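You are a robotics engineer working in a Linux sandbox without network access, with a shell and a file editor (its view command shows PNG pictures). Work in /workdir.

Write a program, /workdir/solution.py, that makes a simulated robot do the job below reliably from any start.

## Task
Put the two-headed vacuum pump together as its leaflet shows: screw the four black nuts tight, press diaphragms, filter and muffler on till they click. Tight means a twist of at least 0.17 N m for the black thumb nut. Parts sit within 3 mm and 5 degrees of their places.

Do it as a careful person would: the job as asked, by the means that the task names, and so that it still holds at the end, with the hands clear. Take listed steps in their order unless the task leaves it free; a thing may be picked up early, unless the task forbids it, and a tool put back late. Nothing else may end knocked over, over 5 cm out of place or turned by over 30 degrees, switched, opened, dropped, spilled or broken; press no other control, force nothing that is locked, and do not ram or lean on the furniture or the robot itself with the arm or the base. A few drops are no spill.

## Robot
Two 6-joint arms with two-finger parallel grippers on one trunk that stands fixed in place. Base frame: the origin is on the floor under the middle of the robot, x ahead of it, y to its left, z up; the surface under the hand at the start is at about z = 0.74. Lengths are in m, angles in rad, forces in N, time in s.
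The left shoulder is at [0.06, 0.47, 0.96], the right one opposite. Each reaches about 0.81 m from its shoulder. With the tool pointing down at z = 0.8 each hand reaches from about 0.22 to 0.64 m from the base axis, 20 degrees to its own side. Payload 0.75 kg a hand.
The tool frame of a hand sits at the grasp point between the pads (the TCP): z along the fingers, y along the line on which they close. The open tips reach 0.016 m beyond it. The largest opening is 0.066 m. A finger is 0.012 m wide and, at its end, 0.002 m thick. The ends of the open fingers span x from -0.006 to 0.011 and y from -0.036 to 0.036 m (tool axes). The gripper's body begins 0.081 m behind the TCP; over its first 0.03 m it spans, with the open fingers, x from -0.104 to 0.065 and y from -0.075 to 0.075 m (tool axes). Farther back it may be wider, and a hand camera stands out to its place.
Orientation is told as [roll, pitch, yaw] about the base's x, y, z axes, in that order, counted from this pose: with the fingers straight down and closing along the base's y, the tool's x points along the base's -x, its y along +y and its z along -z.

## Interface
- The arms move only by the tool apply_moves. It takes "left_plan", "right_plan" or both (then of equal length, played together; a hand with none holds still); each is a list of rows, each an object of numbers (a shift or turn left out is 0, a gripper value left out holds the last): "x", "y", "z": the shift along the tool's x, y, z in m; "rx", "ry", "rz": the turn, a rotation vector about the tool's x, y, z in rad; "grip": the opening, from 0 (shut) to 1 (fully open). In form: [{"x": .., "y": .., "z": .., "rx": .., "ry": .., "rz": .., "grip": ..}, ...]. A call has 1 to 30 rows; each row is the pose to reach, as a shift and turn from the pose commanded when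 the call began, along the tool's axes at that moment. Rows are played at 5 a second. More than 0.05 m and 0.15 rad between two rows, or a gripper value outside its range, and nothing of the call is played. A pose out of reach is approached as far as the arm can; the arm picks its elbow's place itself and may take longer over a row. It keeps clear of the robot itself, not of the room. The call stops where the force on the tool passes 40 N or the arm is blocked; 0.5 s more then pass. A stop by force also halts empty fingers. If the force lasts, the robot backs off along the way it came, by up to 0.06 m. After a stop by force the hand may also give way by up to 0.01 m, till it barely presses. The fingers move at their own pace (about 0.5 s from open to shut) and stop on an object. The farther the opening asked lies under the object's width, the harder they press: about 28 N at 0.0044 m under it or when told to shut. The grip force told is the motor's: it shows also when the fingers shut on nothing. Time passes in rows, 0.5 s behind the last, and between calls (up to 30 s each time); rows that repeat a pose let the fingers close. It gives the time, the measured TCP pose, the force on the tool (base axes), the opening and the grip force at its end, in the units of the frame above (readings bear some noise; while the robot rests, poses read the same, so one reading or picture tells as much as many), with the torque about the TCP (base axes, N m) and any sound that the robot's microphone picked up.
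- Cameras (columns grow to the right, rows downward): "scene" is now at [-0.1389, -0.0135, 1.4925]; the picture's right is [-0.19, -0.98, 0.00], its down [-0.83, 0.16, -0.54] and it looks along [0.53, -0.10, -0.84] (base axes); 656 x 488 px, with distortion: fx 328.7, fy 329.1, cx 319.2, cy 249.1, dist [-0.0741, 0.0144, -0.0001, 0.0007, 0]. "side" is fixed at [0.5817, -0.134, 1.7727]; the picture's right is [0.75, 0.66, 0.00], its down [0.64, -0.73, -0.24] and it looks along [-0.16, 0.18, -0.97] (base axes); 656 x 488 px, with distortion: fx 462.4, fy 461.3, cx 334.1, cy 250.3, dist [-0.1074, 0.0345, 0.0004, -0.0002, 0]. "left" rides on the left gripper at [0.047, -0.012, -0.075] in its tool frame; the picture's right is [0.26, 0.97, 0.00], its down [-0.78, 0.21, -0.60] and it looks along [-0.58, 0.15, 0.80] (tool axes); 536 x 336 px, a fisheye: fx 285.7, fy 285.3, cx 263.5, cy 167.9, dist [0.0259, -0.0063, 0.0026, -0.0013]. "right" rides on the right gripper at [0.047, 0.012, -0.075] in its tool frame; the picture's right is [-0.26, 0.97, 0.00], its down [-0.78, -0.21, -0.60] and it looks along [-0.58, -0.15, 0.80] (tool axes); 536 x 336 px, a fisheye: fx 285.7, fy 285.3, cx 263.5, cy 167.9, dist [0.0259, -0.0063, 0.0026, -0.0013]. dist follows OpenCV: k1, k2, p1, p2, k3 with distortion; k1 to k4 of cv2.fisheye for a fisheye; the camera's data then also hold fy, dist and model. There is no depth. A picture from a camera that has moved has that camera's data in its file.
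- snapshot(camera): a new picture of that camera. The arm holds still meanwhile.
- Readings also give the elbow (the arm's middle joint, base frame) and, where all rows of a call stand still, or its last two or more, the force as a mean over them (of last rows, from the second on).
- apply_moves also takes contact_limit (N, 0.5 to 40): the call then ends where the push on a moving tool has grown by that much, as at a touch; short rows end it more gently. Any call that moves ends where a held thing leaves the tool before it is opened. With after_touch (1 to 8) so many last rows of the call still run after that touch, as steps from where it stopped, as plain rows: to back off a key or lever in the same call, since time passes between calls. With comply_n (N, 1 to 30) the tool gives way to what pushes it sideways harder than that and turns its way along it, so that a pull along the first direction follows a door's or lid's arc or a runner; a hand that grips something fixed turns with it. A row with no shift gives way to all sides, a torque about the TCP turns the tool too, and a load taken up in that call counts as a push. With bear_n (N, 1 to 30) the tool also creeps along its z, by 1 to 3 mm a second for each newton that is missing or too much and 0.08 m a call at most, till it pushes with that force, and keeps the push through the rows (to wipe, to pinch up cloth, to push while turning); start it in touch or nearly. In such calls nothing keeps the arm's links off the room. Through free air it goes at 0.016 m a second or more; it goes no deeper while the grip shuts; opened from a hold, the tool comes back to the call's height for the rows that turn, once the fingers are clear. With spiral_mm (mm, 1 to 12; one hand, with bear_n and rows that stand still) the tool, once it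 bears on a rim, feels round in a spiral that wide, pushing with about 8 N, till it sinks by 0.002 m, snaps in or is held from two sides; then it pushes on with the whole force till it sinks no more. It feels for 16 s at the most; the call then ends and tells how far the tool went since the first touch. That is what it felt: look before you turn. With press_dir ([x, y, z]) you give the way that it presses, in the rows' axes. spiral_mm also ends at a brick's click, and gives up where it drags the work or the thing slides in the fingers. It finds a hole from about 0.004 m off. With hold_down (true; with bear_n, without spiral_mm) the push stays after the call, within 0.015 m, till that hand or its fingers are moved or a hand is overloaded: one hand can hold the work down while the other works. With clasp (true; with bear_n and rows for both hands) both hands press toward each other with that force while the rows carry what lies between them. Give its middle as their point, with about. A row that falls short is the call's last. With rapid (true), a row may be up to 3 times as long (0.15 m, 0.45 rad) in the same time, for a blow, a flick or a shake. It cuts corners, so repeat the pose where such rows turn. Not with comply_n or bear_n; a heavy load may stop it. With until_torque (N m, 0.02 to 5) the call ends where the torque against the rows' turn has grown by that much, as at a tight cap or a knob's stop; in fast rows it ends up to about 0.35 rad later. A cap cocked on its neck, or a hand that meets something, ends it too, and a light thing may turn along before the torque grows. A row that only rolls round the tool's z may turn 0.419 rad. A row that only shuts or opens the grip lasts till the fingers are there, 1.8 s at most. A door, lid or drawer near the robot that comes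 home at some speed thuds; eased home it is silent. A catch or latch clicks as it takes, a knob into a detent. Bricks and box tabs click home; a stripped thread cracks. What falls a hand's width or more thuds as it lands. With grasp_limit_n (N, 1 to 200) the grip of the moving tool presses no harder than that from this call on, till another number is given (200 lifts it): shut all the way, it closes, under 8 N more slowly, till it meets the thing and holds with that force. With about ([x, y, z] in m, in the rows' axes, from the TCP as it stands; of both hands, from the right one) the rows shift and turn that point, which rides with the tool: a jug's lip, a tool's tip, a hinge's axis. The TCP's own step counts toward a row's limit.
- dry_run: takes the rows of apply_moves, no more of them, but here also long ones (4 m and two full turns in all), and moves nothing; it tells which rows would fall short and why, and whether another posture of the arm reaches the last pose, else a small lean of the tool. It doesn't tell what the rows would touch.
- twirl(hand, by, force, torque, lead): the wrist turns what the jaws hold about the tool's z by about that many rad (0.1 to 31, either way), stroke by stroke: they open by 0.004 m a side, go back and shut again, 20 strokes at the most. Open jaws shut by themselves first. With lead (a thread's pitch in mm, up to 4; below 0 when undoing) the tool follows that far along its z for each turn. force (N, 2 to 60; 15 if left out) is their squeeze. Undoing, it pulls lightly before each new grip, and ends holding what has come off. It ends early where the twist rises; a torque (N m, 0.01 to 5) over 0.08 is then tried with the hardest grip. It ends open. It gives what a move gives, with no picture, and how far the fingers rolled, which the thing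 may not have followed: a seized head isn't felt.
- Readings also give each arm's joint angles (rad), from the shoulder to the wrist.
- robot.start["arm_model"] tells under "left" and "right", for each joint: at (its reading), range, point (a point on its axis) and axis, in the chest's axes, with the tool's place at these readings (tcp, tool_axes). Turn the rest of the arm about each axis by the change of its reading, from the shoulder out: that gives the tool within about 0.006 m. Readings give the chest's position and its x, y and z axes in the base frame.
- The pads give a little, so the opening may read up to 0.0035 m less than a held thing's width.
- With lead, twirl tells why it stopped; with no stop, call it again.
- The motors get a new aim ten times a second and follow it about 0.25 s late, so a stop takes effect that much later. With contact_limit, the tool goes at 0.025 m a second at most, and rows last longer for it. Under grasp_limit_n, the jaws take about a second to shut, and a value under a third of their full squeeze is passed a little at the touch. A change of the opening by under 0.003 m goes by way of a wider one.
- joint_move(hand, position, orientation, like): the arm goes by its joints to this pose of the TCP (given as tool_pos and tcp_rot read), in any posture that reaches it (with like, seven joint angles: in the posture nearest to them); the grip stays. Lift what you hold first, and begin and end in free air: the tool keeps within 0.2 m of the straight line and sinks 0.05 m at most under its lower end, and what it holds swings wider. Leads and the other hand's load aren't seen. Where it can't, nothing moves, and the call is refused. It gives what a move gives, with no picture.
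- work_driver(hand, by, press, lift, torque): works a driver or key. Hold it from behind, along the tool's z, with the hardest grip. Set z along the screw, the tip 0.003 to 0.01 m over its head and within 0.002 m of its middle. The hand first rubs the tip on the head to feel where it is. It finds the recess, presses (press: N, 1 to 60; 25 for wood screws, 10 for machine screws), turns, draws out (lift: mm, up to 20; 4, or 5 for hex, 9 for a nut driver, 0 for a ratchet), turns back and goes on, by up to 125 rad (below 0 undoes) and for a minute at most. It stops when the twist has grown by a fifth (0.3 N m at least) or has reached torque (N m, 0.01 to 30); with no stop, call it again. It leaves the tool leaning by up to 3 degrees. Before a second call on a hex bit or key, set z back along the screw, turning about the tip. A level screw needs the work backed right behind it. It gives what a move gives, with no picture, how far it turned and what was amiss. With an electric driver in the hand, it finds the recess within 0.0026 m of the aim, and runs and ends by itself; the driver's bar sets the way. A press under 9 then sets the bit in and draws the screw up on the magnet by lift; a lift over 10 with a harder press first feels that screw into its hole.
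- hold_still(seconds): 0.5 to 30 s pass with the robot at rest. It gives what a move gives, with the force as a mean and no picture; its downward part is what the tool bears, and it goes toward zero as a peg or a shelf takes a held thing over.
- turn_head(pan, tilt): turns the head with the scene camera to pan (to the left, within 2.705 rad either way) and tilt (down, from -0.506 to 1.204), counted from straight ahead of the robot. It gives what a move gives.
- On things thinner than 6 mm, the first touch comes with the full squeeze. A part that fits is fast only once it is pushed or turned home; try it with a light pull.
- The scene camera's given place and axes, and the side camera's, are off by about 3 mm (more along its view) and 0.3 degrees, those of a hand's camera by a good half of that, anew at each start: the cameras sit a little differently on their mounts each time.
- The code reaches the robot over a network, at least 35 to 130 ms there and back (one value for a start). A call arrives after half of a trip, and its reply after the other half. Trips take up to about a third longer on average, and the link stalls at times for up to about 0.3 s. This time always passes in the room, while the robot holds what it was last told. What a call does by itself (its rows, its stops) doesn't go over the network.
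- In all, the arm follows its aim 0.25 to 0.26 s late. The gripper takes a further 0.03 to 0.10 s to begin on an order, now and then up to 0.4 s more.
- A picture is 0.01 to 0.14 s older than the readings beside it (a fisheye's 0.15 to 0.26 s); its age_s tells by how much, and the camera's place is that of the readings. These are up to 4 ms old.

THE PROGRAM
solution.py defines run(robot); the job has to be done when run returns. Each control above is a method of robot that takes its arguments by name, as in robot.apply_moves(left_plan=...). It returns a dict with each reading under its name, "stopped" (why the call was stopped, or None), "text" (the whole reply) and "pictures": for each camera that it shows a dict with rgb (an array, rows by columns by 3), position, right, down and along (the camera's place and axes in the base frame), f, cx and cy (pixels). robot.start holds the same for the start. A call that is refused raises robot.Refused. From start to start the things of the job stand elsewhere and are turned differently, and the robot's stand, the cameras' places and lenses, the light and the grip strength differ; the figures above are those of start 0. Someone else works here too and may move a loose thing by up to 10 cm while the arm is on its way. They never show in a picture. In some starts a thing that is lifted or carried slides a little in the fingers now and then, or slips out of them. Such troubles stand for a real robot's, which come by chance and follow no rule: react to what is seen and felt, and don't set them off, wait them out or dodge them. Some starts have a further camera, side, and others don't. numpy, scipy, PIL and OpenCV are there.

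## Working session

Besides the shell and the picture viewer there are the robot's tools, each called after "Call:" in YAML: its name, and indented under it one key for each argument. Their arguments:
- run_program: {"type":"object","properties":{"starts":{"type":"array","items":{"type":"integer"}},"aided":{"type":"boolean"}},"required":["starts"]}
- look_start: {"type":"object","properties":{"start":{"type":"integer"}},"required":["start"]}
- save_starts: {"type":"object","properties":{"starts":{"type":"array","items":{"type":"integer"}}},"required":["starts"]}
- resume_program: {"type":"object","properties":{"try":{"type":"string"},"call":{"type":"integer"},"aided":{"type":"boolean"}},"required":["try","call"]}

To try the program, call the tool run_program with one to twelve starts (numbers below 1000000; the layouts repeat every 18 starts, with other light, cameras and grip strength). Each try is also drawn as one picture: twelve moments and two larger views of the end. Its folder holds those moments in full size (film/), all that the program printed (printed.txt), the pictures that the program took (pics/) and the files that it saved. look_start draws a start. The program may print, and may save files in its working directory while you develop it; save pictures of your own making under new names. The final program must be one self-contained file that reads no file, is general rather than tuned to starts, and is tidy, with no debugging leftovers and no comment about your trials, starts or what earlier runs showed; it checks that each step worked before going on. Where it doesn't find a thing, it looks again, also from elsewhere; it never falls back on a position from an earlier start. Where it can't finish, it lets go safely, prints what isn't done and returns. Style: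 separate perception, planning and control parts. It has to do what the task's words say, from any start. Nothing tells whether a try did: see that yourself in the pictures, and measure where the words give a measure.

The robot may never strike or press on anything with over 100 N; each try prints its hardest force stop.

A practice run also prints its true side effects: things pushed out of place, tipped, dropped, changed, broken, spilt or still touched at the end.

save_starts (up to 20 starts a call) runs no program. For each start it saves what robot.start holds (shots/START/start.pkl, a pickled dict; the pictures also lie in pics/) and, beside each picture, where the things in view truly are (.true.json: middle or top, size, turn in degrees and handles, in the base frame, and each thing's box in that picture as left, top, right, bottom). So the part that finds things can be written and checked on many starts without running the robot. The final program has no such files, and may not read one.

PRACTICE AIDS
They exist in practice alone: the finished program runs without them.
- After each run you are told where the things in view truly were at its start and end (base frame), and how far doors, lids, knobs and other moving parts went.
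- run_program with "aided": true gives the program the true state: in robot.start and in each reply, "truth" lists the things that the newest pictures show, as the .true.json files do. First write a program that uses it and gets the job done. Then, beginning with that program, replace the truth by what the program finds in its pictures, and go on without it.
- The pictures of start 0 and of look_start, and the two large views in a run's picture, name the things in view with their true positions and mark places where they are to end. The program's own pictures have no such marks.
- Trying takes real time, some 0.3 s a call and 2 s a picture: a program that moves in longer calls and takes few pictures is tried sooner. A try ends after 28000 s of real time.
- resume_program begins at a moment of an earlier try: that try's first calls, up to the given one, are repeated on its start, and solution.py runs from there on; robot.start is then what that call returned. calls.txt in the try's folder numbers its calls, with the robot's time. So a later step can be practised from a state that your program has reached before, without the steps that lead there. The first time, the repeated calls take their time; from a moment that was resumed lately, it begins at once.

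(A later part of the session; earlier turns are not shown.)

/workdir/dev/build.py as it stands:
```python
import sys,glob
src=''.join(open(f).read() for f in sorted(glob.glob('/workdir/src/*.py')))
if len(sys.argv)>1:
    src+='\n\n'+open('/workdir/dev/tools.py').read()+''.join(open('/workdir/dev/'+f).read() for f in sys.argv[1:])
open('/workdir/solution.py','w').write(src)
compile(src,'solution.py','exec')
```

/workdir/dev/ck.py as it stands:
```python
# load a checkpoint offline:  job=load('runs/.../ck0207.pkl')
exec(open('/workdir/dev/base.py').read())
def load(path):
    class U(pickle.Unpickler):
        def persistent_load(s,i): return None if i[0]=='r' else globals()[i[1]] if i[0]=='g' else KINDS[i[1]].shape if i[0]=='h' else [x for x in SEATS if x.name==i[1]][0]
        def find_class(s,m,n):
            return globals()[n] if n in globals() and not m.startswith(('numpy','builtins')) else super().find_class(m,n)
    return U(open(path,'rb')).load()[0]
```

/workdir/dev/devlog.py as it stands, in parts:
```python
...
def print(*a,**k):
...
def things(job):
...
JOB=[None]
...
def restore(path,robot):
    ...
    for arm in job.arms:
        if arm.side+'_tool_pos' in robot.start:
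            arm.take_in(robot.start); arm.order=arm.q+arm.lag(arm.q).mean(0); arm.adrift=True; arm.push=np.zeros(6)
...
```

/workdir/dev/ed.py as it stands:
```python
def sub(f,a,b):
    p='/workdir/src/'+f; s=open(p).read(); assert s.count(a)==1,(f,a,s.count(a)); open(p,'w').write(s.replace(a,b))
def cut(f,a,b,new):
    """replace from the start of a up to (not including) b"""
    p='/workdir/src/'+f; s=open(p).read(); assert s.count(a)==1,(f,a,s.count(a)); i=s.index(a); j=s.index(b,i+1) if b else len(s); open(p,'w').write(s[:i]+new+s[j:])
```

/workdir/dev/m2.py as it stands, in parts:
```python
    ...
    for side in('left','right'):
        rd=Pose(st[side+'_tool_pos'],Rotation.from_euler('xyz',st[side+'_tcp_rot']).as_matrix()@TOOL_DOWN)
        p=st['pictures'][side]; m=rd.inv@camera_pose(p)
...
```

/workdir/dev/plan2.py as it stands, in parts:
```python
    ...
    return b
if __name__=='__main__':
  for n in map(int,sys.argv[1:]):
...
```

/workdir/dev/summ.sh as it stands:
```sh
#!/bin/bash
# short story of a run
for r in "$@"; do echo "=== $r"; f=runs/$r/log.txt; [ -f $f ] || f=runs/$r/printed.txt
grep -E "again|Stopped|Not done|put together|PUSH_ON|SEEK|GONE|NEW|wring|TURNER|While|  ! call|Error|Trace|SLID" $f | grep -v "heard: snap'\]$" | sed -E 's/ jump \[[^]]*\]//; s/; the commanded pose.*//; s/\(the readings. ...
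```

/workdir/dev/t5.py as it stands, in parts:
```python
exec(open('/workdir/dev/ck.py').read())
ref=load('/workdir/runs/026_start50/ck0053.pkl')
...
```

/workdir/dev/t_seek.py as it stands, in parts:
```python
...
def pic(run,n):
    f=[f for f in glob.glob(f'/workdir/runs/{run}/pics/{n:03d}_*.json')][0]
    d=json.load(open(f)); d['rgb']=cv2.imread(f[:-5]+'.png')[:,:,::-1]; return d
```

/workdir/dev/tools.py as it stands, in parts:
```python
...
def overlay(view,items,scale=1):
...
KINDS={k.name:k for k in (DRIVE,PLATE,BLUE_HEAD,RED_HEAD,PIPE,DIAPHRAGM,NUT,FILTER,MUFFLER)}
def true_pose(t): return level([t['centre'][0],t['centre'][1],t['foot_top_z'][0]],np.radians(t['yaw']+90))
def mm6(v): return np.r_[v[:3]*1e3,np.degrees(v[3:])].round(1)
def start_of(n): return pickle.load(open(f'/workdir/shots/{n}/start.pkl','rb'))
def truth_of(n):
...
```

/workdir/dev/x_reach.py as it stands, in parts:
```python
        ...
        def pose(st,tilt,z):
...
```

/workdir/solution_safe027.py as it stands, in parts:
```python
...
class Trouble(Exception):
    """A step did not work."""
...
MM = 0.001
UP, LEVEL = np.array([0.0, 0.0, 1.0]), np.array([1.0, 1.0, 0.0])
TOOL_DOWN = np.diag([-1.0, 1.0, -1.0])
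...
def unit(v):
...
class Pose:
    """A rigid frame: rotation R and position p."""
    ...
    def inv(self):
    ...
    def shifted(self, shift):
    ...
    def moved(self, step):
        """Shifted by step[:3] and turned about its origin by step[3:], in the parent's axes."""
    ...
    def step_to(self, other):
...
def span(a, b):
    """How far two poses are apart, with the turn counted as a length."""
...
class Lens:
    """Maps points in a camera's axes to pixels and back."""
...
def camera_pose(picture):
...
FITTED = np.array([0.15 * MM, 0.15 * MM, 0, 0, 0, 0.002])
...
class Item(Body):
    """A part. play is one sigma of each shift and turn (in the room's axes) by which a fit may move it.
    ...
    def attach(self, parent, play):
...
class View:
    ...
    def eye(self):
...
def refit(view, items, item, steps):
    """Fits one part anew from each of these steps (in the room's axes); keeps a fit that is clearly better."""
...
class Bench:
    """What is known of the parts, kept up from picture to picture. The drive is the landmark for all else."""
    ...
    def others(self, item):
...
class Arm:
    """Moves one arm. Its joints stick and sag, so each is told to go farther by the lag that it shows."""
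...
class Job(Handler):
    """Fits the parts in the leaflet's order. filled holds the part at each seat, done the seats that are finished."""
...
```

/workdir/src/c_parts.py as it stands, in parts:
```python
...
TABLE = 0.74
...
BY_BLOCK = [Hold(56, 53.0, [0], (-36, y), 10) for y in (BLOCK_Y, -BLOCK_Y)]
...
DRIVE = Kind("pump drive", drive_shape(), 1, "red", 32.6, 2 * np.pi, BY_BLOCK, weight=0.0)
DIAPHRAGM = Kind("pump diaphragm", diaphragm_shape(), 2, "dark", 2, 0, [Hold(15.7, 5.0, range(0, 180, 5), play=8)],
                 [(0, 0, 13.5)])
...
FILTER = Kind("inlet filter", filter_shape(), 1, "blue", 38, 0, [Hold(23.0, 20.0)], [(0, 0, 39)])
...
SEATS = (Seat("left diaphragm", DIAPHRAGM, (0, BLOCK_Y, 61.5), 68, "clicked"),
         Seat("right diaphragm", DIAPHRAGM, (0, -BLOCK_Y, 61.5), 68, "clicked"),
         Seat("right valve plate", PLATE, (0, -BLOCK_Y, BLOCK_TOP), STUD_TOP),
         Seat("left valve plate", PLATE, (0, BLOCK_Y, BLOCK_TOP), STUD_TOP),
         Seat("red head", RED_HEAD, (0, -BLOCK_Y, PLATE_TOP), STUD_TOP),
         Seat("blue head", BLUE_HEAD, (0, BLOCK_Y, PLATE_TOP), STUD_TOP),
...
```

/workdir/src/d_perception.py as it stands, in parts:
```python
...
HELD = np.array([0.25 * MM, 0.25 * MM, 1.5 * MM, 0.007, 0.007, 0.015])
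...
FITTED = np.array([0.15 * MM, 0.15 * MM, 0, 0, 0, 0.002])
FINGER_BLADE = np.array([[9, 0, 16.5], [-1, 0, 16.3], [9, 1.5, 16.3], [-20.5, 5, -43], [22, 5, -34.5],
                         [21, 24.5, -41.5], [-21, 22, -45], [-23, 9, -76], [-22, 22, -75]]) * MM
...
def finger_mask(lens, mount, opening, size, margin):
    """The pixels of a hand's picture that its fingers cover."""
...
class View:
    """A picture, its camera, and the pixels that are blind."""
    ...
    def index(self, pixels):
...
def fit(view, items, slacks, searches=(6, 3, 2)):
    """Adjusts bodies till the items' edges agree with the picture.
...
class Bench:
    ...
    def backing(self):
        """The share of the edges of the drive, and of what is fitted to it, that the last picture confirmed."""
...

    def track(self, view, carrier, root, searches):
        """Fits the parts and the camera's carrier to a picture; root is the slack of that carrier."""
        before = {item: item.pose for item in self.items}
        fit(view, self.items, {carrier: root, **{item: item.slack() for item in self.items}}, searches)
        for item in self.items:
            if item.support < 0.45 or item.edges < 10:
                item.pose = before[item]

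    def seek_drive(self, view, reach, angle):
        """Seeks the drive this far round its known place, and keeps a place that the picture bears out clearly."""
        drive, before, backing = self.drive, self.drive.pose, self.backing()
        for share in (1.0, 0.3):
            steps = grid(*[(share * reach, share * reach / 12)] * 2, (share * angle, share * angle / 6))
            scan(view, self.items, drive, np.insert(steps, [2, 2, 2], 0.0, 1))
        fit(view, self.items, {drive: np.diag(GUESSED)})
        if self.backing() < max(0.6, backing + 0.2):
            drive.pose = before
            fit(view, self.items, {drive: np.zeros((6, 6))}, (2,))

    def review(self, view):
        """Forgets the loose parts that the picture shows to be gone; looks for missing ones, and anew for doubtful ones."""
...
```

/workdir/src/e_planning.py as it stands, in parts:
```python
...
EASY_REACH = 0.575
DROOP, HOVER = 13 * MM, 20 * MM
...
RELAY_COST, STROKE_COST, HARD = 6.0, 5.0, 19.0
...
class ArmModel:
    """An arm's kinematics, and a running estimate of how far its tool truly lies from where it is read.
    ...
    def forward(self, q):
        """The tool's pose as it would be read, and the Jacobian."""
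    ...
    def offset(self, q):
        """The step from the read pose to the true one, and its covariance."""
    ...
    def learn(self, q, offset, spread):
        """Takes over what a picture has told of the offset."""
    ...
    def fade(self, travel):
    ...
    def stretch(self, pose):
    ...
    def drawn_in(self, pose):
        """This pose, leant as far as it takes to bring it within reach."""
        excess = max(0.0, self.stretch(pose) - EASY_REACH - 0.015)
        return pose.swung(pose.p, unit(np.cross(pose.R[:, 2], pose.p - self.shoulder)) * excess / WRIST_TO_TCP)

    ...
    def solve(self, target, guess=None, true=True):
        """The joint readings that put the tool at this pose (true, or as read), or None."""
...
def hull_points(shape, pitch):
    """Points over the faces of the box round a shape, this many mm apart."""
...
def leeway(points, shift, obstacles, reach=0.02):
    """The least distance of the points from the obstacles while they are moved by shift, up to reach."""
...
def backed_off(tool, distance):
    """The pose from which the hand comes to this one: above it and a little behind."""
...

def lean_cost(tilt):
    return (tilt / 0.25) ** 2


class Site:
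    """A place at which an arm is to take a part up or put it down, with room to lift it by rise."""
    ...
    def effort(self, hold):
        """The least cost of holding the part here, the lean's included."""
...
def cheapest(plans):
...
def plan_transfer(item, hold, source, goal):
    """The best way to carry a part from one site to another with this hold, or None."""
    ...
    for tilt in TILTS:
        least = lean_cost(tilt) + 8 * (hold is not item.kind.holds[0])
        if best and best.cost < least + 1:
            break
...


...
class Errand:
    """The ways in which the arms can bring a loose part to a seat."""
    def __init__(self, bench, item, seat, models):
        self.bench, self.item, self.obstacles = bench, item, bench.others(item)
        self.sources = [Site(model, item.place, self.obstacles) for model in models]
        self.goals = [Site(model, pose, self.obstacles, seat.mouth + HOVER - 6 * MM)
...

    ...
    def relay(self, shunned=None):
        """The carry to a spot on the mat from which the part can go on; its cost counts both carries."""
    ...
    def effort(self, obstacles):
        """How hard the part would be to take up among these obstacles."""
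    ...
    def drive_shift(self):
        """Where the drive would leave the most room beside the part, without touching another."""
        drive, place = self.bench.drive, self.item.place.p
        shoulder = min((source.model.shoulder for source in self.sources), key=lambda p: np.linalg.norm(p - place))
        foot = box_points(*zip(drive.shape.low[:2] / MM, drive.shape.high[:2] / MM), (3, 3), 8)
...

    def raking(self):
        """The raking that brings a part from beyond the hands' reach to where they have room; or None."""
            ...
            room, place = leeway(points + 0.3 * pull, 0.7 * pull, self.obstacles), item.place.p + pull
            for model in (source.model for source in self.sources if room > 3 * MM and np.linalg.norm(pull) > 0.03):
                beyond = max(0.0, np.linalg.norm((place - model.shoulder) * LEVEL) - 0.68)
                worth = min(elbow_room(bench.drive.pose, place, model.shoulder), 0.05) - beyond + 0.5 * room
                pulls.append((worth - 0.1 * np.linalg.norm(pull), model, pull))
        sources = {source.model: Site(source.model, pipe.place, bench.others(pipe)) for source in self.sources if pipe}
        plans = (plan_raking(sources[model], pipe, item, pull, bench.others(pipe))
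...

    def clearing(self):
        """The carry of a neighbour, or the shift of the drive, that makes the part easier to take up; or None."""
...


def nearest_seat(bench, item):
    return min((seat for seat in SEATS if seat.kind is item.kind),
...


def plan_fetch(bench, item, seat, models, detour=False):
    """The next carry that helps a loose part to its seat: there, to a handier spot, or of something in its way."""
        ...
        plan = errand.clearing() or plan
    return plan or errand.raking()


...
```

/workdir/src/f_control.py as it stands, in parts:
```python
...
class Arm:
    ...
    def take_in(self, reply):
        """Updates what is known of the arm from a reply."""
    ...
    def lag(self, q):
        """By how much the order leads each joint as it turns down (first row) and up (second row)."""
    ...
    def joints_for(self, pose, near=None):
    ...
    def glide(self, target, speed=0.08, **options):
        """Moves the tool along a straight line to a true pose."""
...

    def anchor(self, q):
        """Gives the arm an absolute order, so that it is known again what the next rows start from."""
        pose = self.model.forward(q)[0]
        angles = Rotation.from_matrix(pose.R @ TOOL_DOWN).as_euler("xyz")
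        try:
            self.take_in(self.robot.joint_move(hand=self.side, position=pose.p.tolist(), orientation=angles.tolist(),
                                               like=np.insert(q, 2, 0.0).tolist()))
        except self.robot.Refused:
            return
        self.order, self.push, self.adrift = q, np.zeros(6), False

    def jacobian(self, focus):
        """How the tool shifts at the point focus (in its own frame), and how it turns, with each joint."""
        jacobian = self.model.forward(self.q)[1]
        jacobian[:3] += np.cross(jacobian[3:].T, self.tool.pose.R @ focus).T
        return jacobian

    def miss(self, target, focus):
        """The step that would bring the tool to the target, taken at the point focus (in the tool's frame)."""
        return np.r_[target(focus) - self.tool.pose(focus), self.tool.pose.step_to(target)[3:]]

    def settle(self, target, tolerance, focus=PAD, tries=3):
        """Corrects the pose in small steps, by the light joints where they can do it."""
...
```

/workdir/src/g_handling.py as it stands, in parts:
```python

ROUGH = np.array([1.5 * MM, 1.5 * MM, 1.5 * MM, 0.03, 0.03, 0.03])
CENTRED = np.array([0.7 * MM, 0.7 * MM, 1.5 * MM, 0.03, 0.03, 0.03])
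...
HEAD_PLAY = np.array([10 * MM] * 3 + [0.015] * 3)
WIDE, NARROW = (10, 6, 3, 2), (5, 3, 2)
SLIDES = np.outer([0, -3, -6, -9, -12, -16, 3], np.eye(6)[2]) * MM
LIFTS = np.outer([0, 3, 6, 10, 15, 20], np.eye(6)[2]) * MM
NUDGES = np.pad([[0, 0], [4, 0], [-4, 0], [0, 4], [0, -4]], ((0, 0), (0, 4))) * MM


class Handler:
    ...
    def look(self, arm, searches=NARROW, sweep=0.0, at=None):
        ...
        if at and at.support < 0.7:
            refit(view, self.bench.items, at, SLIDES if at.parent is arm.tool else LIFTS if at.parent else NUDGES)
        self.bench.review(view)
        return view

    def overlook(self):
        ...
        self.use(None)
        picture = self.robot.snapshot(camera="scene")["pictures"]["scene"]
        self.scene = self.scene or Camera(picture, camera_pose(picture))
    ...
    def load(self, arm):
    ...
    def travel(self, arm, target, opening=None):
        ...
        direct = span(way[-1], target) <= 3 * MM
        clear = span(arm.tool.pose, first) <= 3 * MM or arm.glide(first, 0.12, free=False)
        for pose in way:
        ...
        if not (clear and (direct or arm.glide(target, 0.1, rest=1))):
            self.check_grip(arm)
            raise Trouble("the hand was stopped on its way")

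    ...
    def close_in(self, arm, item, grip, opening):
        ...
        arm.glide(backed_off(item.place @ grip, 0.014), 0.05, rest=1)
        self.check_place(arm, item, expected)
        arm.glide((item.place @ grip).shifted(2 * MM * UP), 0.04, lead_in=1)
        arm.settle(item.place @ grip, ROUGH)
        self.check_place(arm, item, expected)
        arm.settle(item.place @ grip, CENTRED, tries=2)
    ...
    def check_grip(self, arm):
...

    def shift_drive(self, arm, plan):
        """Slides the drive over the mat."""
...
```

```bash
cd /workdir; python3 - <<'E'
exec(open('/workdir/dev/ed.py').read())
cut('e_planning.py','    def clearing(self):','def nearest_seat(bench, item):','''    def shifting(self):
        """The slide of the drive that makes room beside the part, or None."""
        drive, loose, goal = self.bench.drive, self.bench.loose(), self.drive_shift()
        return cheapest(plan_transfer(drive, hold, Site(model, drive.pose, loose), Site(model, goal, loose))
                        for model in self.models for hold in BY_BLOCK if span(drive.pose, goal) > 8 * MM)

    def clearing(self):
        """The carry of a neighbour, or the slide of the drive, that makes the part easier to take up; or None."""
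        bench, drive = self.bench, self.bench.drive
        gains = {other: self.effort([each for each in self.obstacles if each is not other]) for other in bench.loose()
                 if 0 < np.linalg.norm(other.place.p - self.item.place.p) < 0.17}
        gains[drive] = self.effort([each for each in self.obstacles if drive not in each.lineage]
                                   + [Item(DRIVE, self.drive_shift())])
        other = min(gains, key=gains.get)
        if gains[other] >= self.effort(self.obstacles) - RELAY_COST:
            return None
        if other is drive:
            return self.shifting()
        return Errand(bench, other, nearest_seat(bench, other), self.models).relay(self.item)


''')
sub('e_planning.py','''        self.bench, self.item, self.obstacles = bench, item, bench.others(item)
''','''        self.bench, self.item, self.models, self.obstacles = bench, item, models, bench.others(item)
''')
sub('e_planning.py','''        shoulder = min((source.model.shoulder for source in self.sources), key''','''        shoulder = min((model.shoulder for model in self.models), key''')
sub('e_planning.py','''            for model in (source.model for source in self.sources if room > 3 * MM and np.linalg.norm(pull) > 0.03):
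''','''            for model in self.models if room > 3 * MM and np.linalg.norm(pull) > 0.03 else ():
''')
sub('e_planning.py','''{source.model: Site(source.model, pipe.place, bench.others(pipe)) for source in self.sources if pipe}''','''{model: Site(model, pipe.place, bench.others(pipe)) for model in self.models if pipe}''')
sub('e_planning.py','return plan or errand.raking()\n','return plan or errand.raking() or errand.shifting()\n')
E
cat > dev/sim.py <<'E'
# offline: play the planner's carries on a bench made from the truth
exec(open('/workdir/dev/ck.py').read())
def bench_of(n):
    s=start_of(n); b=Bench(); seen=[]
    for t in truth_of(n):
        if t['name'] in KINDS and not any(k==t['name'] and np.hypot(*(np.subtract(c,t['centre'])[:2]))<.01 for k,c in seen):
            seen.append((t['name'],t['centre'])); p=true_pose(t); p.p[2]=TABLE; b.items.append(Item(KINDS[t['name']],p))
    b.drive=[i for i in b.items if i.kind is DRIVE][0]; b.origin=b.drive.pose
    b.on_mat=lambda P:((P[...,0]>.3)&(P[...,0]<.78)&(np.abs(P[...,1]+.025)<.36)).all(-1)
    return b,[ArmModel(s,'left'),ArmModel(s,'right')]
def play(b,models,seats):
    story=[]
    for seat in seats:
        place=b.drive.pose(seat.pose.p*[1,3,1])
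        for _ in range(8):
            parts=sorted(b.loose([seat.kind]),key=lambda i:np.linalg.norm(i.place.p-place))
            if not parts: break
            plan=next(filter(None,(plan_fetch(b,i,seat,models) for i in parts)),None)
            if plan is None: return story+['FAIL '+seat.name]
            tag=f"{plan.item.kind.name.split()[-1][:4]}{'LR'[plan.model is models[1]]}{plan.cost:.0f}"
            if isinstance(plan,Raking):
                plan.part.pose=plan.part.pose.shifted(plan.pull-.017*unit(plan.pull)); story.append(f'RAKE-{tag}{(plan.part.pose.p[:2]*1e3).round()}')
            elif plan.item is b.drive: b.drive.pose=plan.goal; story.append(f'SHIFT{((plan.goal.p-b.origin.p)[:2]*1e3).round()}')
            elif plan.is_relay: plan.item.pose=plan.goal; story.append('relay-'+tag)
            else: plan.item.pose=plan.goal; plan.item.attach(b.drive,FITTED); story.append(tag); break
        else: return story+['LOOP '+seat.name]
    return story
def free(b,item):
    return leeway(item.place(hull_points(item.shape,8)),np.zeros(3),b.others(item))>2*MM
E
cat > dev/t6.py <<'E'
exec(open('/workdir/dev/sim.py').read())
rng=np.random.default_rng(int(sys.argv[1]))
for n in range(int(sys.argv[1]),18,2):
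    b,models=bench_of(n); item=max(b.loose([DIAPHRAGM]),key=lambda i:i.place.p[1]); p0=item.pose
    for _ in range(50):
        a=np.arctan2(p0.p[1],p0.p[0])-np.pi/2+rng.uniform(-.3,.3); item.pose=p0.shifted(rng.uniform(.07,.1)*np.array([np.cos(a),np.sin(a),0]))
        if free(b,item): break
    t0=time.time(); at=(item.pose.p[:2]*1e3).round(); print(n,at,*play(b,models,SEATS[:2]),f'{time.time()-t0:.0f}s',flush=True)
E
(python3 dev/t6.py 0 > dev/out/a.txt 2>&1 & python3 dev/t6.py 1 > dev/out/b.txt 2>&1; wait); cat dev/out/a.txt dev/out/b.txt
```

```text
0 [691.  70.] RAKE-pipeL16[632. 109.] diapL7 SHIFT[-30.  15.] diapR16 20s
2 [654.  68.] diapL17 diapR6 12s
4 [710.  78.] RAKE-pipeL17[666. 156.] diapL8 diapR8 7s
6 [644. 134.] diapL7 diapR7 2s
8 [651.   4.] RAKE-pipeL23[636. 122.] diapL7 diapR7 6s
10 [684.  93.] diapL21 SHIFT[-15.   5.] diapR14 32s
12 [672.  97.] diapL14 diapR7 11s
14 [676.  28.] RAKE-pipeL19[647. 126.] diapL8 diapR9 6s
16 [664. -12.] RAKE-pipeL30[649. 126.] diapL8 diapR7 5s
1 [685.  15.] RAKE-pipeL21[641. 113.] diapL8 diapR8 6s
3 [655.   5.] RAKE-pipeL23[655. 123.] diapL9 diapR6 8s
5 [637.  60.] SHIFT[-20. -10.] diapL13 diapR3 15s
7 [697.  61.] RAKE-pipeL18[638. 120.] diapL7 diapR6 7s
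9 [661.  50.] RAKE-pipeL15[646. 128.] diapL8 diapR18 17s
11 [691.  20.] RAKE-pipeL21[632. 118.] diapL7 diapR8 6s
13 [652.  46.] RAKE-pipeL18[638. 124.] diapL7 SHIFT[-15.  10.] diapR10 12s
15 [672.  56.] RAKE-pipeL15[658. 154.] diapL7 diapR7 6s
17 [668.  21.] RAKE-pipeL19[668. 119.] diapL10 diapR7 6s
```

```bash
cd /workdir; python3 - <<'E'
exec(open('/workdir/dev/ed.py').read())
sub('e_planning.py','self.stretch(pose) - EASY_REACH - 0.015)','self.stretch(pose) - EASY_REACH - 0.008)')
cut('f_control.py','    def anchor(self, q):','    def jacobian(self, focus):','''    def anchor(self, q):
        """Gives the arm an absolute order, so that it is known again what the next rows start from."""
        order, self.adrift = q + self.lag(q).mean(0), True
        pose = self.model.forward(order)[0]
        angles = Rotation.from_matrix(pose.R @ TOOL_DOWN).as_euler("xyz")
        try:
            self.take_in(self.robot.joint_move(hand=self.side, position=pose.p.tolist(), orientation=angles.tolist(),
                                               like=np.insert(order, 2, 0.0).tolist()))
        except self.robot.Refused:
            return
        self.order, self.push, self.adrift = order, np.zeros(6), False

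    def fly(self, target, speed, **options):
        """Glides through free air. A hand that ends far off has lost track of its orders, and is anchored anew."""
        done = self.glide(target, speed, **options)
        if done and (self.adrift or np.linalg.norm(self.tool.pose.p - target.p) > 7 * MM):
            self.anchor(self.joints_for(target))
        return done

''')
cut('g_handling.py','''        clear = span(arm.tool.pose, first)''','''            self.check_grip(arm)
            raise Trouble("the hand was stopped on its way")''','''        clear = span(arm.tool.pose, first) <= 3 * MM or arm.fly(first, 0.12, free=False)
        for pose in way:
            clear = clear and arm.fly(pose, 0.14, free=False, opening=opening, rest=int(direct))
        if not (clear and (direct or arm.fly(target, 0.1, rest=1))):
''')
sub('g_handling.py','''        self.check_place(arm, item, expected)
        arm.glide((item.place @ grip).shifted(2 * MM * UP), 0.04, lead_in=1)
''','''        self.check_place(arm, item, expected)
        arm.settle(backed_off(item.place @ grip, 0.014), POISED, tries=2)
        arm.glide((item.place @ grip).shifted(2 * MM * UP), 0.04, lead_in=1)
''')
sub('g_handling.py','''ROUGH = np.array(''','''POISED = np.array([2 * MM, 2 * MM, 4 * MM, 0.04, 0.04, 0.04])
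ROUGH = np.array(''')
sub('g_handling.py','''NUDGES = np.pad([[0, 0], [4, 0], [-4, 0], [0, 4], [0, -4]], ((0, 0), (0, 4))) * MM
''','''NUDGES = np.vstack([np.outer([0, 4, -4, 9, -9, 15, -15], np.eye(6)[0]), np.outer([4, -4, 8, -8], np.eye(6)[1])]) * MM
''')
sub('g_handling.py','''            refit(view, self.bench.items, at, SLIDES if at.parent is arm.tool else LIFTS if at.parent else NUDGES)
''','''            nudges = NUDGES @ np.kron(np.eye(2), at.place.R.T)
            refit(view, self.bench.items, at, SLIDES if at.parent is arm.tool else LIFTS if at.parent else nudges)
''')
sub('g_handling.py','''    def shift_drive(self, arm, plan):''','''    def rake(self, arm, plan):
        """Draws a part along with the far elbow of the held pipe, and lays the pipe back."""
        pipe, part, expected = plan.item, plan.part, plan.part.place

        def tool_at(shift):
            return plan.goal.shifted(part.place.p - expected.p + shift) @ pipe.pose.inv

        self.travel(arm, tool_at(HOVER * UP))
        self.check_load(arm, plan)
        self.check_place(arm, part, expected, WIDE)
        arm.settle(tool_at(HOVER * UP), POISED, pipe.pose(plan.hook))
        arm.glide(tool_at(0.0), 0.03, lead_in=1)
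        arm.settle(tool_at(0.0), ROUGH, pipe.pose(plan.hook))
        end = tool_at(plan.pull)
        self.bench.items.remove(part)
        arm.glide(end, 0.03, free=False, lead_in=1)
        arm.glide(end.shifted(0.03 * UP - 0.005 * unit(plan.pull)), 0.05, lead_in=1, rest=1)
        self.check_load(arm, plan)
        self.lay_down(arm, plan, plan.origin)

    def shift_drive(self, arm, plan):''')
sub('h_job.py','''        if plan.is_relay:
            self.lay_down''','''        if isinstance(plan, Raking):
            self.rake(arm, plan)
        elif plan.is_relay:
            self.lay_down''')
E
grep -n "SEEK" -B8 -A6 runs/026_start43/log.txt | cut -c1-230
```

```text
167- look v0371 t519.9 r B0.81 jump [ 0.5  0.1 -0.2  0.1 -0.1 -0.1] pipe160:0.8 | grip  at [  -0.1   -0.1   87.9    0.2   -0.4 -180. ] TRUE [-1. -1. 88.] yaw 0 tilt 0 h26
168-== CHECKPOINT 371 t519.9 cpu73 wall666 secure link pipe
169-== CHECKPOINT 371 t519.9 cpu76 wall669 inlet filter: inlet filter from [ 765. -267.] R cost 16 tilt 48 hold 0 to [546.  61. 830.]
170- look v0374 t529.4 r B0.75 jump [-0.   0.2 -1.7  0.   0.3  0. ] 
171- look v0376 t531.0 r B0.75 jump [ 0.1  0.1 -0.4 -0.  -0.   0. ] 
172- look v0378 t532.4 r B0.75 jump [-0.  -0.   0.6  0.  -0.  -0. ] 
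173- look v0382 t536.0 r B0.75 jump [0. 0. 0. 0. 0. 0.] filt159:0.7 | grip [23.6 -0.2 30.3] at [ 218.8 -239.4   18.7   -0.5    0.   141.9] 
174- look v0386 t544.7 r B0.66 jump [-0.2 -0.1 -0.1 -0.1 -0.2 -0.1] nut54:0.5 filt163:0.7 | grip [23.5 -0.3 30.3] at [  0.9  86.5 122.4  -0.8  -0.3 179.6] TRUE [  0.  87. 123.] yaw 37 tilt 1 h41
175:  SEEK 0.34 -> 0.27 [0. 0. 0. 0. 0. 0.]
176- look v0388 t546.9 r B0.27 jump [ 0.3  0.6  0.4 -0.  -0.1 -0.1] head140:0.2 pipe104:0.2 nut57:0.3 filt159:0.7 | grip [23.5 -0.3 30.3] at [  0.3  85.7 103.9  -0.3  -0.1 179.7] TRUE [ -1.  85. 104.] yaw 37 tilt 0 h40
177-inlet filter: the pump drive is no longer where it was; trying again.
178- look v0392 t555.7 r B0.75 jump [0. 0. 0. 0. 0. 0.] filt159:0.7 | grip [23.5 -0.3 30.4] at [ 219.3 -240.    13.4    0.6    0.4  142.2] 
179-    press c394 0.0 [ 221.6 -239.     1.4] F [-20.  -6.   8.]
180- look v0397 t562.2 r B0.75 jump [-0.   0.  -0.8  0.1  0.1  0. ] 
181-== CHECKPOINT 397 t562.2 cpu83 wall721 inlet filter: inlet filter from [ 765. -266.] R cost 16 tilt 48 hold 0 to [546.  61. 830.]
```

```bash
cd /workdir; python3 dev/sheet.py 2 0.8 runs/026_start43/v0386.jpg runs/026_start43/v0388.jpg; sed -n 182,200p runs/026_start43/log.txt | cut -c1-220
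```

```text
 look v0399 t567.2 r B0.75 jump [-0.1  0.  -0.1  0.   0.1  0. ] 
 look v0401 t569.0 r B0.75 jump [ 0.1  0.  -0.8 -0.  -0.   0. ] 
 look v0403 t570.4 r B0.75 jump [-0.  -0.   0.2 -0.  -0.  -0. ] 
 look v0408 t575.4 r B0.75 jump [0. 0. 0. 0. 0. 0.] filt159:0.7 | grip [20.5  0.1 30.8] at [ 221.4 -239.1   16.5    0.3   -0.3  141.8] 
 look v0412 t583.9 r B0.74 jump [-0.2  0.1  1.3 -0.1 -0.1 -0.2] filt160:0.7 | grip [20.4  0.2 30.7] at [ -0.8  86.1 122.1   0.5  -0.4 179.7] TRUE [ -1.  86. 122.] yaw 37 tilt 1 h40
 look v0414 t585.9 r B0.63 jump [ 0.3  0.2  0.1 -0.   0.3 -0.1] head169:0.6 pipe104:0.5 filt165:0.7 | grip [20.4  0.2 30.7] at [  -0.8   87.5  105.9   -0.8    0.6 -179.8] TRUE [ -1.  87. 106.] yaw 38 tilt 1 h40
    settle c415 True [ -0.2  86.4 103.8] F [5. 4. 5.]
    press c417 3 [-0.8 84.8 92.7] F [-6. -7.  3.]
   ! call 418 t=591.5 None ['heard: snap']
    press c419 1.5 [ 0.  85.7 90.8] F [-2. -1.  9.]
 look v0422 t596.2 r B0.82 jump [-0.2 -0.4  0.6  0.  -0.1  0. ] head55:0.6 filt140:0.9 | grip  at [ -0.   86.4  91.   -0.1  -0.6 180. ] TRUE [-1. 86. 91.] yaw 38 tilt 0 h40
== CHECKPOINT 422 t596.2 cpu86 wall775 secure inlet filter
== CHECKPOINT 422 t596.2 cpu88 wall778 exhaust muffler: exhaust muffler from [697. 218.] L cost 12 tilt 28 hold 0 to [370.   0. 740.]
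 look v0426 t608.7 l B0.75 jump [ 0.2 -0.3 -0.2 -0.   0.  -0. ] 
 look v0428 t610.4 l B0.75 jump [ 0.  -0.  -0.4  0.   0.  -0. ] 
 look v0430 t611.8 l B0.75 jump [ 0.1 -0.  -0.   0.   0.   0. ] 
 look v0434 t615.5 l B0.75 jump [0. 0. 0. 0. 0. 0.] muff61:0.8 | grip [13.3 -0.  28.2] at [147.9 247.   15.   -0.    0.1   8.3] TRUE [151. 246.  15.] yaw 12 tilt 0 h31
 look v0438 t622.5 l B0.79 jump [-0.1 -0.3 -0.3  0.2  0.  -0.1] plat60:0.6 muff61:0.7 | grip [13.2 -0.  28.4] at [-175.7   23.6   15.2    0.1   -0.1    0.5] TRUE [-173.   22.   13.] yaw 4 tilt 0 h31
    press c440 0.0 [-174.9   22.8    1.7] F [-1.  1.  7.]
```

View /workdir/dev/out/a.png

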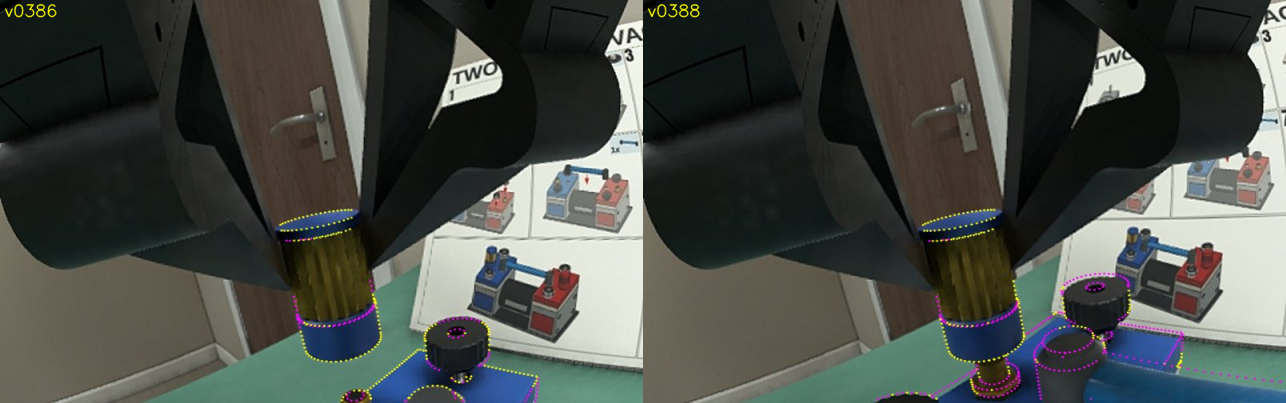

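```bash
cd /workdir; python3 - <<'E'
exec(open('/workdir/dev/ed.py').read())
cut('d_perception.py','    def track(self, view, carrier, root, searches):','    def seek_drive(','''    def track(self, view, carrier, root, searches):
        """Fits the parts and the camera's carrier to a picture; root is the slack of that carrier.

        Where the pump is poorly borne out, a wider search is tried as well, and the better fit is kept.
        """
        before, results = {body: body.pose for body in self.items + [carrier]}, []
        for slack, widths in ((root, searches), (2 * root, WIDE)):
            for body, pose in before.items():
                body.pose = pose
            fit(view, self.items, {carrier: slack, **{item: item.slack() for item in self.items}}, widths)
            results.append((self.backing() - 0.05 * len(results), {body: dict(vars(body)) for body in before}))
            if self.backing() > 0.6:
                break
        for body, state in max(results, key=lambda result: result[0])[1].items():
            vars(body).update(state)
        for item in self.items:
            if item.support < 0.45 or item.edges < 10:
                item.pose = before[item]

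''')
sub('g_handling.py','WIDE, NARROW = (10, 6, 3, 2), (5, 3, 2)\n','')
sub('d_perception.py','FINGER_BLADE = ','WIDE, NARROW = (10, 6, 3, 2), (5, 3, 2)\nFINGER_BLADE = ')
E
cat > dev/t2.py <<'E'
exec(open('/workdir/dev/ck.py').read())
def pic(run,name):
    d=json.load(open(f'/workdir/runs/{run}/pics/{name}.json')); d['rgb']=cv2.imread(f'/workdir/runs/{run}/pics/{name}.png')[:,:,::-1].copy(); return d
def pic_of(run,call):
    snaps=[int(l.split()[0]) for l in open(f'/workdir/runs/{run}/calls.txt') if 'snapshot' in l]
    names=sorted([f[:-5] for f in os.listdir(f'/workdir/runs/{run}/pics') if f.endswith('.json') and not f.startswith('000') and 'true' not in f],key=lambda s:int(s.split('_')[0]))
    return pic(run,names[snaps.index(call)])
def replay(job,arm,run,call,opening,searches=NARROW):
    p=pic_of(run,call); cam=camera_pose(p); b=job.bench
    nominal=arm.reading0.inv@camera_pose(arm.first_picture) if hasattr(arm,'reading0') else None
    s=start_of(0); sd=arm.side; rd=Pose(s[sd+'_tool_pos'], Rotation.from_euler("xyz", s[sd+'_tcp_rot']).as_matrix() @ TOOL_DOWN); nominal=rd.inv@camera_pose(s['pictures'][sd])
    reading=cam@nominal.inv; q=arm.model.solve(reading,true=False); arm.model.fade(span(arm.reading,reading))
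    arm.tool.pose=reading.moved(arm.model.offset(q)[0]); arm.q=q; arm.reading=reading
    v=View(p,arm.camera,finger_mask(Lens(p),arm.mount,opening,p['rgb'].shape[:2],4)); t0=arm.tool.pose
    b.track(v,arm.tool,arm.slack(),searches); arm.learn()
    print(call,f'B{b.backing():.2f}',mm6(t0.step_to(arm.tool.pose))); return v
if __name__=='__main__':
    run='026_start43'; job=load(f'/workdir/runs/{run}/ck0371.pkl'); arm=job.arms[1]; it=job.bench.loose([FILTER])[0]
    for c in (374,376,378): replay(job,arm,run,c,.035)
    it.attach(arm.tool,HELD)
    for c,s in ((382,NARROW),(386,NARROW),(388,(4,2))): v=replay(job,arm,run,c,.022,s); print(mm6(Pose().step_to(job.bench.drive.place.inv@it.place)))
    cv2.imwrite('dev/out/a.png',overlay(v,job.bench.items,1.5))
E
python3 dev/t2.py
```

```text
374 B0.75 [ 0.1  0.3 -1.3  0.1  0.3  0. ]
376 B0.75 [ 0.1  0.  -0.3 -0.   0.   0. ]
378 B0.75 [ 0.  -0.   0.5  0.  -0.  -0. ]
382 B0.75 [0. 0. 0. 0. 0. 0.]
[ 220.9 -239.4   18.2   -1.5   -0.3  141.9]
386 B0.62 [-0.4  0.4  0.3 -0.  -0.1  0.1]
[  2.2  87.7 122.3  -1.5  -1.2 179.7]
388 B0.66 [ 0.9  1.4  2.6 -0.1  0.5 -0.6]
[  2.   87.7 105.    0.3  -0.8 179.3]
```

```bash
cd /workdir; grep -n "slipped out" -B5 -A3 runs/026_start40/log.txt | cut -c1-230; echo; grep -n "call 171" -B9 -A8 runs/026_start40/log.txt | cut -c1-230; grep -h -E "slipped|left the tool" runs/0{0,1,2}*/printed.txt | cut -c1-110 | sort | uniq -c | sort -rn | head -30
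```

```text
48- look v0103 t146.4 r B0.76 jump [ 0.  -0.  -0.8 -0.1 -0.  -0. ] 
49-== CHECKPOINT 103 t146.4 cpu18 wall173 right valve plate: valve plate from [ 402. -219.] R cost 3 tilt 16 hold 0 to [541. -93. 806.]
50- look v0107 t149.9 r B0.75 jump [-0.1  0.1  0.  -0.  -0.   0. ] 
51- look v0109 t151.5 r B0.75 jump [-0.  -0.  -0.5  0.  -0.  -0. ] 
52- look v0112 t153.8 r B0.75 jump [ 0.  -0.1 -0.2 -0.   0.1 -0. ] 
53:right valve plate: the valve plate slipped out of the fingers; trying again.
54- look v0117 t160.9 r B0.80 jump [ 0.1  0.1  0.1 -0.  -0.  -0. ] 
55- overlook v0120 [(' drive', 541.0, -24.0), (' plate', 571.0, 175.0), ('p head', 543.0, -277.0), ('p head', 439.0, 231.0), ('k pipe', 418.0, -13.0), ('phragm', 541.0, -94.0), ('filter', 640.0, -253.0), ('uffler', 682.0, 260.0), 
56-== CHECKPOINT 120 t164.7 cpu19 wall190 right valve plate: valve plate from [ 403. -217.] R cost 3 tilt 16 hold 0 to [541. -94. 806.]

69-== CHECKPOINT 147 t200.2 cpu21 wall226 left valve plate: valve plate from [571. 174.] L cost 5 tilt 24 hold 0 to [541.  46. 806.]
70- look v0152 t209.9 l B0.68 jump [-0.2  1.6 -0.8  0.4 -0.1  0. ] driv38:0.6
71- look v0154 t211.4 l B0.69 jump [-0.1  0.3  0.3  0.  -0.1 -0. ] driv34:0.6
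72- look v0157 t213.8 l B0.59 jump [-0.   0.4 -0.3  0.1  0.  -0. ] 
73- look v0160 t216.8 l B0.69 jump [-0.   0.1 -0.1  0.  -0.  -0. ] driv40:0.6 plat307:1.0 | grip [ 7.7  0.2 20.2] at [ 31.4 203.   14.7   0.3  -0.1 163.7] TRUE [ 31. 200.  14.] yaw -16 tilt 0 h11
74- look v0163 t221.3 l B0.86 jump [-0.6 -0.8  1.1 -0.2 -0.2  0.1] plat307:0.8 | grip [10.   0.1 25.2] at [ -1.6  68.4 114.9   0.5   1.1 179.5] TRUE [ -1.  68. 114.] yaw 0 tilt 1 h12
75- look v0165 t223.2 l B0.85 jump [-0.1 -0.3  0.1  0.   0.   0. ] plat293:0.8 | grip [10.1  0.1 25.2] at [ -0.6  69.  105.6  -0.2   0.4 179.6] TRUE [  0.  69. 105.] yaw 0 tilt 0 h10
76-    settle c168 True [  0.4  70.4 102.6] F [-21.  23.  -3.]
77-    press c170 3 [-1.4 69.4 97.6] F [ 17. -16.  -2.]
78:   ! call 171 t=234.0 stopped in row 23 (left hand): the held thing left the tool; the commanded pose is now the measured one ['stopped in row 23 (left hand): the held thing left the tool; the commanded pose is now the measured
79-    feel_round c171 0.0015 [-4.1 67.6 95.6] F [-2.  2.  1.]
80-    press c173 1.5 [-0.3 68.5 66.7] F [-8.  7.  1.]
81- look v0176 t239.9 l B0.88 jump [ 0.  -0.   0.1 -0.1 -0.1  0. ] plat189:1.0 diap50:0.5 | grip  at [ -0.5  71.   65.8  -0.2   0.2 180. ] TRUE [ 0. 71. 66.] yaw 0 tilt 0 h10
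82-== CHECKPOINT 176 t239.9 cpu23 wall279 secure left valve plate
83-== CHECKPOINT 176 t239.9 cpu26 wall282 red head: red pump head from [439. 231.] L cost 10 tilt 8 hold 0 to [325. -40. 740.]
84- look v0180 t248.2 l B0.74 jump [-0.3  0.5 -0.5  0.  -0.   0.1] 
85- look v0182 t249.7 l B0.75 jump [ 0.2 -0.1  0.   0.1  0.  -0. ] 
86- look v0185 t252.0 l B0.75 jump [ 0.1 -0.1 -0.   0.1 -0.   0. ] 
      1 right valve plate: the valve plate slipped out of the fingers; trying again.
      1 left valve plate: the valve plate slipped out of the fingers; trying again
      1 Stopped: the valve plate slipped out of the fingers.
      1    ! call 98 t=161.3 stopped in row 8 (right hand): the held thing left the tool; the commanded pose is now th
      1    ! call 721 t=1207.5 stopped in row 14 (right hand): the held thing left the tool; the commanded pose is now
      1    ! call 387 t=614.4 stopped in row 17 (right hand): the held thing left the tool; the commanded pose is now 
      1    ! call 171 t=239.4 stopped in row 10 (left hand): the held thing left the tool; the commanded pose is now t
      1    ! call 134 t=172.9 stopped in row 5 (left hand): the held thing left the tool; the commanded pose is now th
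```

```bash
cd /workdir; python3 - <<'E'
exec(open('/workdir/dev/ed.py').read())
sub('e_planning.py','''        least = lean_cost(tilt) + 8 * (hold is not item.kind.holds[0])
''','''        least = lean_cost(tilt, goal.pose.p[2] > TABLE + 0.03) + 8 * (hold is not item.kind.holds[0])
''')
sub('e_planning.py','''def lean_cost(tilt):
    return (tilt / 0.25) ** 2
''','''def lean_cost(tilt, on_drive=False):
    """On the drive a steep lean costs more: the hand's camera then sees little of it."""
    return (tilt / 0.25) ** 2 + on_drive * (max(0.0, tilt - 0.7) / 0.045) ** 2
''')
E
cat > dev/x_two.py <<'E'
SEATS=SEATS[:2]
SCREW=lambda seat:False
E
cat >> dev/devlog.py <<'E'
_anchor=Arm.anchor
def anchor(self,q):
    if JOB[0]: print(f'  ANCHOR c{JOB[0].robot.n} {self.side[0]} adrift{self.adrift} miss',mm6(self.reading.step_to(self.model.forward(q)[0]))[:3],f'st{self.model.stretch(self.reading):.3f}')
    _anchor(self,q)
Arm.anchor=anchor
_rake=Job.rake
def rake(self,arm,plan):
    print('  RAKE',plan.part.kind.name,(plan.part.place.p*1e3).round(),'pull',(plan.pull*1e3).round()); _rake(self,arm,plan)
    print('  RAKED',[(np.array(t['centre'][:2])*1e3).round() for t in things(self) if t['name']==plan.part.kind.name])
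Job.rake=rake
E
sed -i 's/SEEK|GONE/SEEK|RAKE|ANCHOR|GONE/' dev/summ.sh
python3 dev/build.py devlog.py x_two.py
```

```text
(no output)
```

Call:
run_program:
  starts: [50,41]
  aided: true

```text
start 50: the program ran to its end; ended at 127 s after 83 calls; force stops 0; side effects: none; picture: runs/029_start50/film.png
truly, at the start (base frame, m): valve plate middle [0.545, 0.137, 0.745], turned -82.0 degrees; blue pump head middle [0.464, -0.285, 0.752], turned -68.0 degrees; valve plate middle [0.526, -0.19, 0.745], turned -82.0 degrees; red pump head middle [0.465, 0.247, 0.752], turned -95.0 degrees; link pipe middle [0.443, -0.035, 0.753], turned -92.0 degrees; pump diaphragm middle [0.655, 0.1, 0.747], turned -62.0 degrees; black thumb nut middle [0.371, 0.022, 0.747], turned -116.0 degrees; black thumb nut middle [0.447, 0.135, 0.747], turned -100.0 degrees; pump diaphragm middle [0.636, -0.13, 0.747], turned -97.0 degrees; black thumb nut middle [0.369, -0.091, 0.747], turned -107.0 degrees; black thumb nut middle [0.422, -0.188, 0.747], turned -54.0 degrees; inlet filter middle [0.698, -0.297, 0.76], turned -86.0 degrees; exhaust muffler middle [0.677, 0.185, 0.755], turned -93.0 degrees; pump drive middle [0.54, -0.025, 0.79], turned -90.0 degrees
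truly, at the end (base frame, m): valve plate middle [0.545, 0.137, 0.745], turned -82.0 degrees; blue pump head middle [0.464, -0.285, 0.752], turned -68.0 degrees; valve plate middle [0.526, -0.19, 0.745], turned -82.0 degrees; red pump head middle [0.465, 0.247, 0.752], turned -95.0 degrees; link pipe middle [0.443, -0.035, 0.753], turned -92.0 degrees; pump diaphragm middle [0.54, 0.045, 0.808], turned -98.0 degrees; black thumb nut middle [0.371, 0.022, 0.747], turned -116.0 degrees; black thumb nut middle [0.447, 0.135, 0.747], turned -100.0 degrees; pump diaphragm middle [0.54, -0.095, 0.808], turned -85.0 degrees; black thumb nut middle [0.369, -0.091, 0.747], turned -107.0 degrees; black thumb nut middle [0.422, -0.188, 0.747], turned -54.0 degrees; inlet filter middle [0.698, -0.297, 0.76], turned -86.0 degrees; exhaust muffler middle [0.677, 0.185, 0.755], turned -93.0 degrees; ejector silencer middle [0.43, -0.575, 0.754], turned -90.0 degrees; cup stem middle [0.56, -0.445, 0.769], turned 90.0 degrees; cup stem middle [0.56, -0.485, 0.769], turned 90.0 degrees
The pump is put together.
END calls 83 t 126.7 cpu 19.015385334

start 41: the program ran to its end; ended at 106 s after 75 calls; force stops 0; side effects: none; picture: runs/029_start41/film.png
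truly, at the start (base frame, m): valve plate middle [0.536, 0.14, 0.745], turned -85.0 degrees; blue pump head middle [0.433, -0.279, 0.752], turned -80.0 degrees; valve plate middle [0.527, -0.176, 0.745], turned -92.0 degrees; red pump head middle [0.535, 0.225, 0.752], turned -102.0 degrees; link pipe middle [0.421, -0.041, 0.753], turned -99.0 degrees; pump diaphragm middle [0.628, 0.142, 0.747], turned -87.0 degrees; black thumb nut middle [0.372, 0.085, 0.747], turned -59.0 degrees; black thumb nut middle [0.43, 0.108, 0.747], turned -87.0 degrees; pump diaphragm middle [0.578, -0.283, 0.747], turned -107.0 degrees; black thumb nut middle [0.347, -0.022, 0.747], turned -113.0 degrees; black thumb nut middle [0.372, -0.153, 0.747], turned -111.0 degrees; inlet filter middle [0.549, -0.344, 0.76], turned -87.0 degrees; exhaust muffler middle [0.668, 0.212, 0.755], turned -89.0 degrees; pump drive middle [0.54, -0.025, 0.79], turned -90.0 degrees
truly, at the end (base frame, m): valve plate middle [0.536, 0.14, 0.745], turned -85.0 degrees; blue pump head middle [0.433, -0.279, 0.752], turned -80.0 degrees; valve plate middle [0.527, -0.176, 0.745], turned -92.0 degrees; red pump head middle [0.535, 0.225, 0.752], turned -102.0 degrees; link pipe middle [0.421, -0.041, 0.753], turned -99.0 degrees; pump diaphragm middle [0.54, 0.045, 0.808], turned -129.0 degrees; black thumb nut middle [0.372, 0.085, 0.747], turned -59.0 degrees; black thumb nut middle [0.43, 0.108, 0.747], turned -87.0 degrees; pump diaphragm middle [0.54, -0.095, 0.808], turned -93.0 degrees; black thumb nut middle [0.347, -0.022, 0.747], turned -113.0 degrees; black thumb nut middle [0.372, -0.153, 0.747], turned -111.0 degrees; inlet filter middle [0.549, -0.344, 0.76], turned -87.0 degrees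; exhaust muffler middle [0.668, 0.212, 0.755], turned -89.0 degrees; cup stem middle [0.56, -0.445, 0.769], turned 90.0 degrees; ejector silencer middle [0.43, -0.575, 0.754], turned -90.0 degrees; cup stem middle [0.56, -0.485, 0.769], turned 90.0 degrees
The pump is put together.
END calls 75 t 105.8 cpu 11.006658296
```

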